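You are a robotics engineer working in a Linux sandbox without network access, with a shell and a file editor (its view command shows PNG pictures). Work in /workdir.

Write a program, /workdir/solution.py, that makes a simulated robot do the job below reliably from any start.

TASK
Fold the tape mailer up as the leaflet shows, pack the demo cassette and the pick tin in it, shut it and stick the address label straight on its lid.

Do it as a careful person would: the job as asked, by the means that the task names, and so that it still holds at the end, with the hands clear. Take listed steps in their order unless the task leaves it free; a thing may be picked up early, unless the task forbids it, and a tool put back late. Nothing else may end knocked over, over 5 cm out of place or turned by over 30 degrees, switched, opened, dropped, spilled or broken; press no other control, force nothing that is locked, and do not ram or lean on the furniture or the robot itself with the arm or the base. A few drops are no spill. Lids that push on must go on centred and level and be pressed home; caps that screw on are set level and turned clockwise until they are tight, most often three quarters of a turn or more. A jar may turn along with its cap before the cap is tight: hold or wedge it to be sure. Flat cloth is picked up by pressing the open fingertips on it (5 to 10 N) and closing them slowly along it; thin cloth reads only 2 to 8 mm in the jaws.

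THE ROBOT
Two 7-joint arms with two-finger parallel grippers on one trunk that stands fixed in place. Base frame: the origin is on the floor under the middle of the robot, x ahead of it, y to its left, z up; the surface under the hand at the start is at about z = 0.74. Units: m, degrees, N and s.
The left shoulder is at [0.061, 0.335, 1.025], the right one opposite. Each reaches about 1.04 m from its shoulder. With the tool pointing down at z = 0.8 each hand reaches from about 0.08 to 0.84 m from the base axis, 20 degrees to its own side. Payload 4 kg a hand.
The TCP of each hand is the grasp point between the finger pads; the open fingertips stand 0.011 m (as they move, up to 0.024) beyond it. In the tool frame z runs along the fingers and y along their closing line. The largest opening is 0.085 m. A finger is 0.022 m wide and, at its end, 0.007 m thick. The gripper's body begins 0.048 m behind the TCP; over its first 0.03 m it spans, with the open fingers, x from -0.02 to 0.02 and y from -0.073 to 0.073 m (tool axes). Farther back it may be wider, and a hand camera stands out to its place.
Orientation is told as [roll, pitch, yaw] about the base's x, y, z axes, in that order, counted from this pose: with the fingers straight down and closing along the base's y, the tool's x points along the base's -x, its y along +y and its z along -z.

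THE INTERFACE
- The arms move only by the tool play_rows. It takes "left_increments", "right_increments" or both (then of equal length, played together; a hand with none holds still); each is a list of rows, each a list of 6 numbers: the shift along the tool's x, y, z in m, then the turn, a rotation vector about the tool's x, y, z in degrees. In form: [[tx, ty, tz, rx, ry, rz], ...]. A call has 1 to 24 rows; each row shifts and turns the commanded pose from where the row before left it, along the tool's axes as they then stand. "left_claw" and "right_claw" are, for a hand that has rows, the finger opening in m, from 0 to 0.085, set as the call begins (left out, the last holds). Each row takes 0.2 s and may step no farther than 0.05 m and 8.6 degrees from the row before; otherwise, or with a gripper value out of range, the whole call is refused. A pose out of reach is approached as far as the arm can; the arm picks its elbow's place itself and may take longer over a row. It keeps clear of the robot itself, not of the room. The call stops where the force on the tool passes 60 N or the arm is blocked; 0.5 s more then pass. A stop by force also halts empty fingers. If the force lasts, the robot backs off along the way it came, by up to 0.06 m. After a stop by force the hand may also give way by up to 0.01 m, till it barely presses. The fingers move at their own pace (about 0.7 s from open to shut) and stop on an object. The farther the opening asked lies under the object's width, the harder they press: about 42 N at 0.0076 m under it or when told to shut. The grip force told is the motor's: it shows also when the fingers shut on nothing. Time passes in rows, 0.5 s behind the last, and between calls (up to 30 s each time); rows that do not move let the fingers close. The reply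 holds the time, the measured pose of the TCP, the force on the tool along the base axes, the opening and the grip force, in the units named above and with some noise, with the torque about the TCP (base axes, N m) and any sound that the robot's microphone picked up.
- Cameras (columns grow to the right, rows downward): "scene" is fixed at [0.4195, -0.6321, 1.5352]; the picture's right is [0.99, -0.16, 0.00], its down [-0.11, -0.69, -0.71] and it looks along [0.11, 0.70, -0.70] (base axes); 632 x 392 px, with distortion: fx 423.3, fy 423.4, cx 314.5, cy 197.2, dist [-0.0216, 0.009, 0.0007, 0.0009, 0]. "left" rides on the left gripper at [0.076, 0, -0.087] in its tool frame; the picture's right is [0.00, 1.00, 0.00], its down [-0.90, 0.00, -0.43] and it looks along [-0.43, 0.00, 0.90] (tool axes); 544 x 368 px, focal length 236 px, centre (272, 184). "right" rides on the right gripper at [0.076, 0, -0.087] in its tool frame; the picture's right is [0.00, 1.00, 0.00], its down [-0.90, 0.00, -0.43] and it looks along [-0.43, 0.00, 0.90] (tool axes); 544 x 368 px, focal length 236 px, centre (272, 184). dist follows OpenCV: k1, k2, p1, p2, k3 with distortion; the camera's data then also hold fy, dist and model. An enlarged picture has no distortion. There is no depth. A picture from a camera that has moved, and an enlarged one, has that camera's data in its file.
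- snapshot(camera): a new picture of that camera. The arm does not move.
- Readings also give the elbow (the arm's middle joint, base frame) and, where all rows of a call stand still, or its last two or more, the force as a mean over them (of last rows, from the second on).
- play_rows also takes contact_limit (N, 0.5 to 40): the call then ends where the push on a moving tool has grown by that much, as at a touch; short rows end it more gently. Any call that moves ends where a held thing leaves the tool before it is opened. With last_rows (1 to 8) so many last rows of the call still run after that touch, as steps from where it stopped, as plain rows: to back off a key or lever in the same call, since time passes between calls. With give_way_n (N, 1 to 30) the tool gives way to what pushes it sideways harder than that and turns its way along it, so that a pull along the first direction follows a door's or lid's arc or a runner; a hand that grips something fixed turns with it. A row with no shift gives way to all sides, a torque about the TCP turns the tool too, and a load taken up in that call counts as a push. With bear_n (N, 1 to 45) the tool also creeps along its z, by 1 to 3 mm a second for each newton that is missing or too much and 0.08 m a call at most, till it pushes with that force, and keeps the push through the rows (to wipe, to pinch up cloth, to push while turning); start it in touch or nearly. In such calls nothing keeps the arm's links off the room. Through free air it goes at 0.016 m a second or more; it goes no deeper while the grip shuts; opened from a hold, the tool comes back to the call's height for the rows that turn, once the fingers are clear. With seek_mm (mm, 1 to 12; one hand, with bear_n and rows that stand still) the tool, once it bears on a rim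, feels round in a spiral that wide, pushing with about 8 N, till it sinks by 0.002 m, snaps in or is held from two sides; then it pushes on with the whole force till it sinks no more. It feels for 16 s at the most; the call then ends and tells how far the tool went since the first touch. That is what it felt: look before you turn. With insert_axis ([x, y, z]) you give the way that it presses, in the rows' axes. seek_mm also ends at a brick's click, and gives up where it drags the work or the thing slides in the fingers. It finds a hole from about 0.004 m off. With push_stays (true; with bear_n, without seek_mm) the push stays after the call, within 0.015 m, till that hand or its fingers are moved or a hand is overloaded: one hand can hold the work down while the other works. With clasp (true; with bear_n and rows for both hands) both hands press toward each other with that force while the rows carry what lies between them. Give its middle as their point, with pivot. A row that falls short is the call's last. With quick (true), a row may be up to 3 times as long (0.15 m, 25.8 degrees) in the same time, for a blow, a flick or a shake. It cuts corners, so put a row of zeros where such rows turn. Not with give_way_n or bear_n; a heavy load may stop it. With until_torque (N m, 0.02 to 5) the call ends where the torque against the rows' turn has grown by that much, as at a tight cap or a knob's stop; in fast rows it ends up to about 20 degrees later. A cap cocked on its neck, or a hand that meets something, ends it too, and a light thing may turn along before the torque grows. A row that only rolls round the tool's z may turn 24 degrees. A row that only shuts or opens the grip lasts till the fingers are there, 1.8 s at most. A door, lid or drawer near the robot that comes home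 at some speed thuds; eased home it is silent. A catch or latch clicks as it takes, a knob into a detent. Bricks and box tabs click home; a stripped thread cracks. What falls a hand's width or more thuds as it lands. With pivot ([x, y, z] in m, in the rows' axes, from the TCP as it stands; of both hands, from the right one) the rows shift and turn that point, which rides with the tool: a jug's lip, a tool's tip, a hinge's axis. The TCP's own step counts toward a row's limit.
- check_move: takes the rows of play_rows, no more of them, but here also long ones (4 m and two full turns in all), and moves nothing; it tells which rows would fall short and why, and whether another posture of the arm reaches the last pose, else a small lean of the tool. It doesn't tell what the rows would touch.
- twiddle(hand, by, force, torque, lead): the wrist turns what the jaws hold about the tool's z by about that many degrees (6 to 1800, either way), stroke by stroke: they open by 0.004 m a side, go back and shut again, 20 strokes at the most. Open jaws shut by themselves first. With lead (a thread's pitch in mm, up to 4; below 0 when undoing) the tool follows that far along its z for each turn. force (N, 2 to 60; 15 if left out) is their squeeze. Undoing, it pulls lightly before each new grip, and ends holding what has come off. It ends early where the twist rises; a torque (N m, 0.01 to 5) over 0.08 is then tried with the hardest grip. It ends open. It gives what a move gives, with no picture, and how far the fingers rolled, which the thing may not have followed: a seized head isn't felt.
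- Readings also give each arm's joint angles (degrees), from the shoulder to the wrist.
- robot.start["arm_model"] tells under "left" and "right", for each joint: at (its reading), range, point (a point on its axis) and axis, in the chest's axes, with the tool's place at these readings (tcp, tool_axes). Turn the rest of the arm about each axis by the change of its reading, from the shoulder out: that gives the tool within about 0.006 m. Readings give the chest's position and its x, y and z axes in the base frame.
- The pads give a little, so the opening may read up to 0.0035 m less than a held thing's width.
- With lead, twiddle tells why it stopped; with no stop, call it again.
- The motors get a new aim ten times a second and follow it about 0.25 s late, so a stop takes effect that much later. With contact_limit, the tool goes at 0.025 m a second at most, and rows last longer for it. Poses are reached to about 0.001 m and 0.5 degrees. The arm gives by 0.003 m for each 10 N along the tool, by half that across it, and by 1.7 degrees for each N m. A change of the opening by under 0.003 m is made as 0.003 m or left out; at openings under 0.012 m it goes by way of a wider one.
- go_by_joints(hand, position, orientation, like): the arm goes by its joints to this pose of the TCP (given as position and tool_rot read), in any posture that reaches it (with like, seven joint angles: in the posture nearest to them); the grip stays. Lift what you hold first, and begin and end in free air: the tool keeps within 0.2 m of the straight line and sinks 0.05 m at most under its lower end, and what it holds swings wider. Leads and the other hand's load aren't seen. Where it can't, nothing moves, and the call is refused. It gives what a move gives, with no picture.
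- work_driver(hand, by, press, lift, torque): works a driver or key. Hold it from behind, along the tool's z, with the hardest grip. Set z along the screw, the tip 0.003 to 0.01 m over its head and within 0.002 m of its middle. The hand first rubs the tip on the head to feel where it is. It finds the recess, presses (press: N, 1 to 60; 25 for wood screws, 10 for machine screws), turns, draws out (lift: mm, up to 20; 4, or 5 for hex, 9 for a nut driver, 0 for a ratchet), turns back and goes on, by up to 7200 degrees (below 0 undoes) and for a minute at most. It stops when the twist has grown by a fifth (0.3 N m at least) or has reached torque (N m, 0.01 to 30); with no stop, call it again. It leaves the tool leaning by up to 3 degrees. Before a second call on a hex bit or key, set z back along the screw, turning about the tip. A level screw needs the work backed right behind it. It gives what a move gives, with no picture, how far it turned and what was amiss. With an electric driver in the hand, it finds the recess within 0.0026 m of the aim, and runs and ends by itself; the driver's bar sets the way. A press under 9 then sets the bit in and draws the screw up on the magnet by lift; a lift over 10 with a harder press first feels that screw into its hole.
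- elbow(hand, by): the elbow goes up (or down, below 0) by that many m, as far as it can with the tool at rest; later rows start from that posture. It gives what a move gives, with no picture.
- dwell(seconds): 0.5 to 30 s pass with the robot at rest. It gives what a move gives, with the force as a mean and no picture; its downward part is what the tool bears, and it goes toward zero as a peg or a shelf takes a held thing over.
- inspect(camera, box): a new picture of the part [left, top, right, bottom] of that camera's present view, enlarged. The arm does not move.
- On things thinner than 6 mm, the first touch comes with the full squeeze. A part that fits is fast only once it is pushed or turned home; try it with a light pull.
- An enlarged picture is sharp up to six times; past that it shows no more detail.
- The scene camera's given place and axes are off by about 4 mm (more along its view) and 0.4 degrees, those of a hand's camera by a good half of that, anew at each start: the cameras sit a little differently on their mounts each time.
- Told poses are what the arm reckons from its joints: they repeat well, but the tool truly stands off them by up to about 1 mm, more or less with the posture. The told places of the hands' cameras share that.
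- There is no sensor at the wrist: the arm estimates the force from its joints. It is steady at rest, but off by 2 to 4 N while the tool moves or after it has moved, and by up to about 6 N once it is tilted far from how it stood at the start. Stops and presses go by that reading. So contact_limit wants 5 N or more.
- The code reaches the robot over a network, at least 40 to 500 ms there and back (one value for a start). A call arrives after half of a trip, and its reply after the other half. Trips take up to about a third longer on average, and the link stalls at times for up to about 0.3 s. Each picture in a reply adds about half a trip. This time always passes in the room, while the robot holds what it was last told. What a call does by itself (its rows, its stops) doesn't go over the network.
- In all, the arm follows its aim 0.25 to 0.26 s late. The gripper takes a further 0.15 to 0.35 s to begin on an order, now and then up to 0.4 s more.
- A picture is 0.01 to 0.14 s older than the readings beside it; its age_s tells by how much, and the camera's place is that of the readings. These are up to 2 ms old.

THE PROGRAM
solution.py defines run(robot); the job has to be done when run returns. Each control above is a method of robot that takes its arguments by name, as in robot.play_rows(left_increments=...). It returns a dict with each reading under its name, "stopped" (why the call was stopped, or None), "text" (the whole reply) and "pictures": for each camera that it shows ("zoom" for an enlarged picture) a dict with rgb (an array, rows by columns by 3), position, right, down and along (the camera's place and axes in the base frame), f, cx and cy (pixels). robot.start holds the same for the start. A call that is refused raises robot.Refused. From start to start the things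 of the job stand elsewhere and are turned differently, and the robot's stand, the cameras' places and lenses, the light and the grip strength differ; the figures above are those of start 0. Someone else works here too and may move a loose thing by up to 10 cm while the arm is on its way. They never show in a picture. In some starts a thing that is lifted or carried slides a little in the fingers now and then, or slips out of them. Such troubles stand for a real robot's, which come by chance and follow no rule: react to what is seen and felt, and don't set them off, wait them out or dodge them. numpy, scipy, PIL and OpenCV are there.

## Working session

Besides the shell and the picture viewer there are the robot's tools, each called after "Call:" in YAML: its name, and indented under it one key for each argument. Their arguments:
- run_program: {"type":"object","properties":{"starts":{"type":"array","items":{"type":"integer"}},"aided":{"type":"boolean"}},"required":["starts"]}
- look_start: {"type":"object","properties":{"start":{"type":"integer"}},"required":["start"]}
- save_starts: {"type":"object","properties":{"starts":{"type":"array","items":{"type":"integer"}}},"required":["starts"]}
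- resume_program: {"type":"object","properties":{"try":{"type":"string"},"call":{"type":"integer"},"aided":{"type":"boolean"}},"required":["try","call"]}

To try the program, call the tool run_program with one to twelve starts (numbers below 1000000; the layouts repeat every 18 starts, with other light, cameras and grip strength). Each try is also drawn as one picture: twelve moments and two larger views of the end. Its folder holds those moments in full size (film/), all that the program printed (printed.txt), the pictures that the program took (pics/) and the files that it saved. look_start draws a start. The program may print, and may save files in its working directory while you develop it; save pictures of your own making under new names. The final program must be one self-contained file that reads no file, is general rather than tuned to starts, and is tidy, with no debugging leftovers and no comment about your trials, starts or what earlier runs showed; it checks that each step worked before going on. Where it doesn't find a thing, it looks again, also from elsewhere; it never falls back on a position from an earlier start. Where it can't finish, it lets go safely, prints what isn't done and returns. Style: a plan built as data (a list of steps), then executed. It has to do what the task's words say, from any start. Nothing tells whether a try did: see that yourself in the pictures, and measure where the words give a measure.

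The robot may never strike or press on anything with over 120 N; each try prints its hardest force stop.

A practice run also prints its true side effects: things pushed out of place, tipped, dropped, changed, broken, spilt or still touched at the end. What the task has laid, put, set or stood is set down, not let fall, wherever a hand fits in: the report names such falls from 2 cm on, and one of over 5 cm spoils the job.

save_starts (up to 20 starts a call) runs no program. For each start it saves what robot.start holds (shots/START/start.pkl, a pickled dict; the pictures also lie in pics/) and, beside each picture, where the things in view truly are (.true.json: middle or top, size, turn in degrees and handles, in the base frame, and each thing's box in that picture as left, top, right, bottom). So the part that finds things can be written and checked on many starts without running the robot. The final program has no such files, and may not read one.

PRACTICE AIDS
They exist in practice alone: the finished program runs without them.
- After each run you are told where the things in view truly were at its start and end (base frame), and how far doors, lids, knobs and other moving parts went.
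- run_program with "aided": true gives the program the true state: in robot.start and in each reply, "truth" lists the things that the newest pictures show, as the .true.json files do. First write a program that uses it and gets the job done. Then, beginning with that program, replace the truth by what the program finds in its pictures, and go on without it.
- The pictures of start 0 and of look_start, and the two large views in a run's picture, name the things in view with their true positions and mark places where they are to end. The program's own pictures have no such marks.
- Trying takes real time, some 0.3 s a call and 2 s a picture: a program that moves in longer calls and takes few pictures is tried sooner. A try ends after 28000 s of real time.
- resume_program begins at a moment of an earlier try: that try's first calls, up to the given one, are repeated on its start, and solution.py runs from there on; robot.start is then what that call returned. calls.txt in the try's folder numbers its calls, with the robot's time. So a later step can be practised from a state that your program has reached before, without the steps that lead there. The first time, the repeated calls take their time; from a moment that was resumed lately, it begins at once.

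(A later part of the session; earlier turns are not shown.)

```bash
cd /workdir/dev; cat xlib.py
```

```text
import numpy as np, cv2, time
from PIL import Image
from scipy.spatial.transform import Rotation as Rot
_log=open('log.txt','w'); _T0=time.time()
def print(*a): _log.write(' '.join(str(x) for x in a)+'\n'); _log.flush()
R0=np.diag([-1.,1.,-1.])
def unit(v):
    v=np.asarray(v,float); return v/np.linalg.norm(v)
def rot(axis,deg): return Rot.from_rotvec(unit(axis)*np.radians(deg)).as_matrix()
def Rz(a): return rot([0,0,1],a)
def frame(z,x):
    z=unit(z); x=unit(np.asarray(x,float)-z*np.dot(x,z)); return np.column_stack([x,np.cross(z,x),z])
def tipz(gap):
    g=np.clip(gap,0,0.085)
    return float(np.interp(g,[0,.02,.04,.06,.075,.085],[.024,.0235,.0218,.0185,.0145,.011]))
class Bot:
    def __init__(s,robot):
        s.r=robot; s.last=robot.start; s.cmd={}; s.n=0; s.truth={}; s.fresh={}
        s.read(robot.start); s.sc=robot.start.get('pictures',{}).get('scene')
        if s.sc is None: s.sc=s.snap('scene')
        if 'left_position' not in robot.start: s.read(robot.dwell(seconds=.5))
        for h in ('left','right'): s.sync(h)
    def read(s,rep):
        if 'left_position' in rep: s.last=rep
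        if 'click' in rep.get('text',''): s.heard=True
        for t in rep.get('truth',[]) or []:
            s.truth[t['name']]=t
            if rep.get('pictures'): s.fresh[t['name']]=t
        return rep
    def pose(s,h):
        return np.array(s.last[h+'_position'],float), Rot.from_euler('xyz',s.last[h+'_tool_rot'],degrees=True).as_matrix()@R0
    def sync(s,h): s.cmd[h]=s.pose(h)
    def st(s,tag='',q=False):
        L=s.last
        print(tag,'t=%.0f/%.0f'%(L['time_s'],time.time()-_T0),*['| %s %s F%s g%.1f'%(h[0],np.round(s.B.loc(*s.pose(h),L[h+'_finger_gap']),1) if hasattr(s,'B') else L[h+'_position'],L[h+'_force'],L[h+'_finger_gap']*1000)+(' q%s'%[round(a) for a in L[h+'_joint angles']] if q else '') for h in('left','right')])
    def move(s,left=None,right=None,v=0.03,w=8,lc=None,rc=None,depth=0,**kw):
        """left/right: lists of (p,R), equal length"""
        paths={h:(p if isinstance(p,list) else [p]) for h,p in(('left',left),('right',right)) if p is not None}
        if depth==0 and hasattr(s,'keep'): s.keep={h:P for h,P in s.keep.items() if h not in paths or paths[h][-1] is P}
        n=len(next(iter(paths.values()))); rows={h:[] for h in paths}; poses={h:[] for h in paths}
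        cur={h:s.cmd[h] for h in paths}
        for i in range(n):
            k=1
            for h in paths:
                p,R=paths[h][i]
                k=max(k,int(np.ceil(max(np.linalg.norm(p-cur[h][0])/v,np.degrees(Rot.from_matrix(cur[h][1].T@R).magnitude())/w)-1e-6)))
            for h in paths:
                p0,Ra=cur[h]; p,R=paths[h][i]; rv=Rot.from_matrix(Ra.T@R).as_rotvec(); pp,Rp=p0,Ra
                for j in range(1,k+1):
                    pj=p0+(p-p0)*j/k; Rj=Ra@Rot.from_rotvec(rv*j/k).as_matrix()
                    rows[h].append([*map(float,Rp.T@(pj-pp)),*map(float,np.degrees(rv/k))]); poses[h].append((pj,Rj)); pp,Rp=pj,Rj
                cur[h]=(np.array(p,float),R)
        N=len(next(iter(rows.values())))
        for a in range(0,N,24):
            args={h+'_increments':rows[h][a:a+24] for h in rows}
            if lc is not None: args['left_claw']=lc
            if rc is not None: args['right_claw']=rc
            rep=s.read(s.r.play_rows(**args,**kw))
            for h in rows: s.cmd[h]=poses[h][min(a+24,N)-1]
            for l in rep['text'].split('\n'):
                if not l.startswith(('stops so far','time_s','left_','right_','chest','left joints','right joints')): print('TEXT',l[:200])
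            if 'out of reach' in rep['text']: s.st('SHORT',q=1); raise Exception('short')
            if rep['stopped'] or 'bear_n' in kw:
                if rep['stopped'] and 'passed its limit' in rep['stopped']: raise Exception('force')
                if rep['stopped'] and 'held thing' in rep['stopped'] and depth<3:
                    k=a+int(rep['stopped'].split('row ')[1].split()[0])-1
                    for h in rows: s.sync(h)
                    for h,P in getattr(s,'keep',{}).items():
                        if h not in rows: s.sync(h); s.move(**{h:P},v=.008)
                    return s.move(**{h:poses[h][min(k,N-1):] for h in rows},v=min(v*1.3,.048),w=max(w,8.5),lc=lc,rc=rc,depth=depth+1,**kw)
                for h in rows: s.sync(h)
                if rep['stopped']: break
        for h in rows:
            if np.linalg.norm(s.last[h+'_force'])<4 and np.linalg.norm(s.pose(h)[0]-s.cmd[h][0])>.005: print('RESYNC',h,s.pose(h)[0]-s.cmd[h][0]); s.sync(h)
        return rep
    def go(s,h,path,claw=None,**kw):
        return s.move(**{h:path,h[0]+'c':claw},**kw)
    def check(s,h,path,tag=''):
        p0,Ra=s.cmd[h]; rows=[]
        for p,R in path: rows.append([*map(float,Ra.T@(p-p0)),*map(float,np.degrees(Rot.from_matrix(Ra.T@R).as_rotvec()))]); p0,Ra=p,R
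        t=s.r.check_move(**{h+'_increments':rows})['text']; print('CHECK',tag,t[:250].replace('\n',' | '))
    def claw(s,h,g):
        return s.read(s.r.play_rows(**{h+'_increments':[[0]*6],h+'_claw':g}))
    def snap(s,cam,name=None):
        p=s.read(s.r.snapshot(camera=cam))['pictures'][cam]
        if name: Image.fromarray(p['rgb']).save(name+'.png')
        return p
    def zoom(s,cam,centre,radius,name=None):
        p=s.sc if cam=='scene' else s.snap(cam)
        d=np.asarray(centre)-p['position']; z=d@p['along']; u=p['cx']+p['f']*(d@p['right'])/z; v=p['cy']+p['f']*(d@p['down'])/z; r=radius*p['f']/z
        H,W=p['rgb'].shape[:2]
        box=[int(max(0,u-r*1.5)),int(max(0,v-r)),int(min(W,u+r*1.5)),int(min(H,v+r))]
        q=s.read(s.r.inspect(camera=cam,box=box))['pictures']['zoom']
        if name: Image.fromarray(q['rgb']).save(name+'.png')
        return q
    def angles(s,tag=''):
        print(tag,' '.join('%s=%.0f'%(n[12:].replace('right ','+').replace('left ','-').replace(' wall','').replace(' ',''),t['now']) for n,t in sorted(s.fresh.items()) if 'now' in t and abs(t['now'])>1.4), s.fresh.get('tape mailer',{}).get('centre'),s.fresh.get('tape mailer',{}).get('yaw')); s.fresh={}
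class Box:
    def __init__(s,c,yaw,z=0.74): s.o=np.array([c[0],c[1],z]); s.R=Rz(yaw)
    def P(s,x,y,z): return s.o+s.R@np.array([x,y,z])/1000
    def loc(s,p,R,gap=0): return s.R.T@(p+R[:,2]*tipz(gap)-s.o)*1000
    def tip(s,xyz,zdir,xdir,gap=0.0,off=(0,0,0)):
        R=s.R@frame(zdir,xdir)
        return s.P(*xyz)-R@(np.array([0,0,tipz(gap)])+np.array(off)/1000),R
class Kin:
    def __init__(s,m,chest=(0,0,1.0247)):
        s.at=np.array(m['at']); s.rng=np.array(m['range']); s.pt=np.array(m['point'])+chest; s.ax=np.array([unit(a) for a in m['axis']])
        s.tcp=np.array(m['tcp'])+chest; s.R=Rot.from_matrix(np.array(m['tool_axes']).T).as_matrix()
    def fk(s,q):
        Rs=Rot.from_rotvec(s.ax*np.radians(q-s.at)[:,None]).as_matrix()
        R=np.eye(3); t=np.zeros(3); P=[];A=[]
        for i in range(7):
            P.append(R@s.pt[i]+t); A.append(R@s.ax[i])
            t=t+R@(s.pt[i]-Rs[i]@s.pt[i]); R=R@Rs[i]
        return R@s.tcp+t,R@s.R,np.array(P),np.array(A)
    def ik(s,p,R,q0,centre=0.0,it=60):
        q=np.array(q0,float); mid=s.rng.mean(1); half=(s.rng[:,1]-s.rng[:,0])/2
        for i in range(it):
            pc,Rc,P,A=s.fk(q)
            e=np.r_[p-pc,.3*Rot.from_matrix(R@Rc.T).as_rotvec()]
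            if np.abs(e).max()<1e-4 and (centre==0 or i>25): break
            J=np.vstack([np.cross(A,pc-P).T,.3*A.T]); Ji=J.T@np.linalg.inv(J@J.T+1e-4*np.eye(6))
            dq=Ji@e
            if centre and i<it-10: dq+=(np.eye(7)-Ji@J)@(-centre*((q-mid)/half)**5)
            dq*=min(1,.3/max(np.abs(dq).max(),1e-9))
            q=np.clip(q+np.degrees(dq),s.rng[:,0],s.rng[:,1])
        return q,np.abs(e).max()
HOME={'left':[0,30,0,80,0,70,0],'right':[0,30,0,80,0,70,0]}
def eul(R): return [float(a) for a in Rot.from_matrix(R@R0.T).as_euler('xyz',degrees=True)]
def jgo(b,h,pose,like=None):
    kw={} if like is None else {'like':[float(a) for a in like]}
    b.read(b.r.go_by_joints(hand=h,position=[float(a) for a in pose[0]],orientation=eul(pose[1]),**kw)); b.sync(h); b.go(h,pose)
np.set_printoptions(suppress=True)
def about(pose,point,axis,deg):
    Q=rot(axis,deg); return point+Q@(pose[0]-point),Q@pose[1]
def err(b,h): return np.round(b.B.R.T@(b.pose(h)[0]-b.cmd[h][0])*1000,1)
def cs(t): return np.cos(np.radians(t))
def sn(t): return np.sin(np.radians(t))
```

Call:
resume_program:
  try: "061_start9"
  call: 271
  aided: true

```text
start 9: the program ran to its end; ended at 465 s after 42 calls; force stops 0; side effects: none; picture: runs/065_start9/film.png
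truly, at the start (base frame, m): tape mailer middle [0.494, 0.085, 0.741], turned 153.0 degrees; demo cassette middle [0.575, 0.369, 0.786], turned 9.0 degrees; tape mailer inside top [0.492, 0.082, 0.743], turned 153.0 degrees; pick tin middle [0.587, 0.3, 0.76], turned 9.0 degrees; address label middle [0.46, -0.27, 0.816], turned -75.0 degrees; order board middle [0.58, 0.339, 0.751], turned 9.0 degrees; tape mailer right front ear middle [0.438, 0.198, 0.741], turned to -0.0 degrees (shut 90.0, open 0.0); tape mailer front wall middle [0.529, 0.153, 0.741], turned to 0.0 degrees (shut 90.0, open 0.0); tape mailer lid middle [0.426, -0.05, 0.741], turned to -0.0 degrees (shut 90.0, open 0.0); tape mailer left lid wing middle [0.507, -0.091, 0.741], turned to 0.0 degrees (shut 90.0, open 0.0); tape mailer tuck flap middle [0.393, -0.113, 0.741], turned to -0.0 degrees (shut 90.0, open 0.0); tape mailer left front ear middle [0.618, 0.107, 0.741], turned to -0.0 degrees (shut 90.0, open 0.0); label feeder middle [0.513, -0.256, 0.777], turned -75.0 degrees; tape mailer back wall middle [0.46, 0.017, 0.741], turned to -0.0 degrees (shut 90.0, open 0.0); tape mailer right outer wall middle [0.395, 0.136, 0.741], turned to -0.0 degrees (shut 90.0, open 0.0); tape mailer left back ear middle [0.55, -0.027, 0.741], turned to 0.0 degrees (shut 90.0, open 0.0)
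truly, at the end (base frame, m): tape mailer middle [0.448, 0.06, 0.741], turned 90.0 degrees; pick tin middle [0.556, 0.237, 0.749], turned 9.0 degrees; address label middle [0.46, -0.27, 0.816], turned -75.0 degrees; tape mailer right wall top middle [0.447, 0.141, 0.797], turned to 78.5 degrees (shut 90.0, open 0.0); tape mailer lid middle [0.448, 0.06, 0.794], turned to 91.4 degrees (shut 90.0, open 0.0); tape mailer right outer wall middle [0.447, 0.144, 0.769], turned to 89.6 degrees (shut 90.0, open 0.0); tape mailer right inner wall middle [0.447, 0.137, 0.771], turned to 100.6 degrees (shut 90.0, open 0.0); tape mailer right lid wing middle [0.446, 0.133, 0.774], turned to 88.9 degrees (shut 90.0, open 0.0); tape mailer front wall middle [0.497, 0.061, 0.769], turned to 89.1 degrees (shut 90.0, open 0.0); tape mailer tuck flap middle [0.494, 0.061, 0.768], turned to 88.1 degrees (shut 90.0, open 0.0); tape mailer left wall top middle [0.448, -0.02, 0.797], turned to 78.0 degrees (shut 90.0, open 0.0); tape mailer left lid wing middle [0.447, -0.012, 0.774], turned to 88.9 degrees (shut 90.0, open 0.0); tape mailer back wall middle [0.4, 0.06, 0.769], turned to 91.3 degrees (shut 90.0, open 0.0); tape mailer left inner wall middle [0.448, -0.016, 0.771], turned to 101.1 degrees (shut 90.0, open 0.0); tape mailer left outer wall middle [0.448, -0.023, 0.769], turned to 89.6 degrees (shut 90.0, open 0.0); order board middle [0.58, 0.339, 0.751], turned 9.0 degrees
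truly, parts that move: tape mailer right front ear turns from 90 (shut) to 0 (open) degrees: -0 at the start, -0 to 90.1 on the way, 89.4 at the end; tape mailer front wall turns from 90 (shut) to 0 (open) degrees: 0 at the start, 0 to 89.6 on the way, 89.1 at the end; tape mailer lid turns from 90 (shut) to 0 (open) degrees: -0 at the start, -4 to 91.4 on the way, 91.4 at the end; tape mailer left lid wing turns from 90 (shut) to 0 (open) degrees: 0 at the start, 0 to 88.9 on the way, 88.9 at the end; tape mailer tuck flap turns from 90 (shut) to 0 (open) degrees: -0 at the start, -0 to 116.1 on the way, 88.1 at the end; tape mailer left front ear turns from 90 (shut) to 0 (open) degrees: -0 at the start, -0 to -0 on the way, -0 at the end; tape mailer back wall turns from 90 (shut) to 0 (open) degrees: -0 at the start, -0 to 91.4 on the way, 91.3 at the end; tape mailer right outer wall turns from 90 (shut) to 0 (open) degrees: -0 at the start, -0 to 90.5 on the way, 89.6 at the end
```

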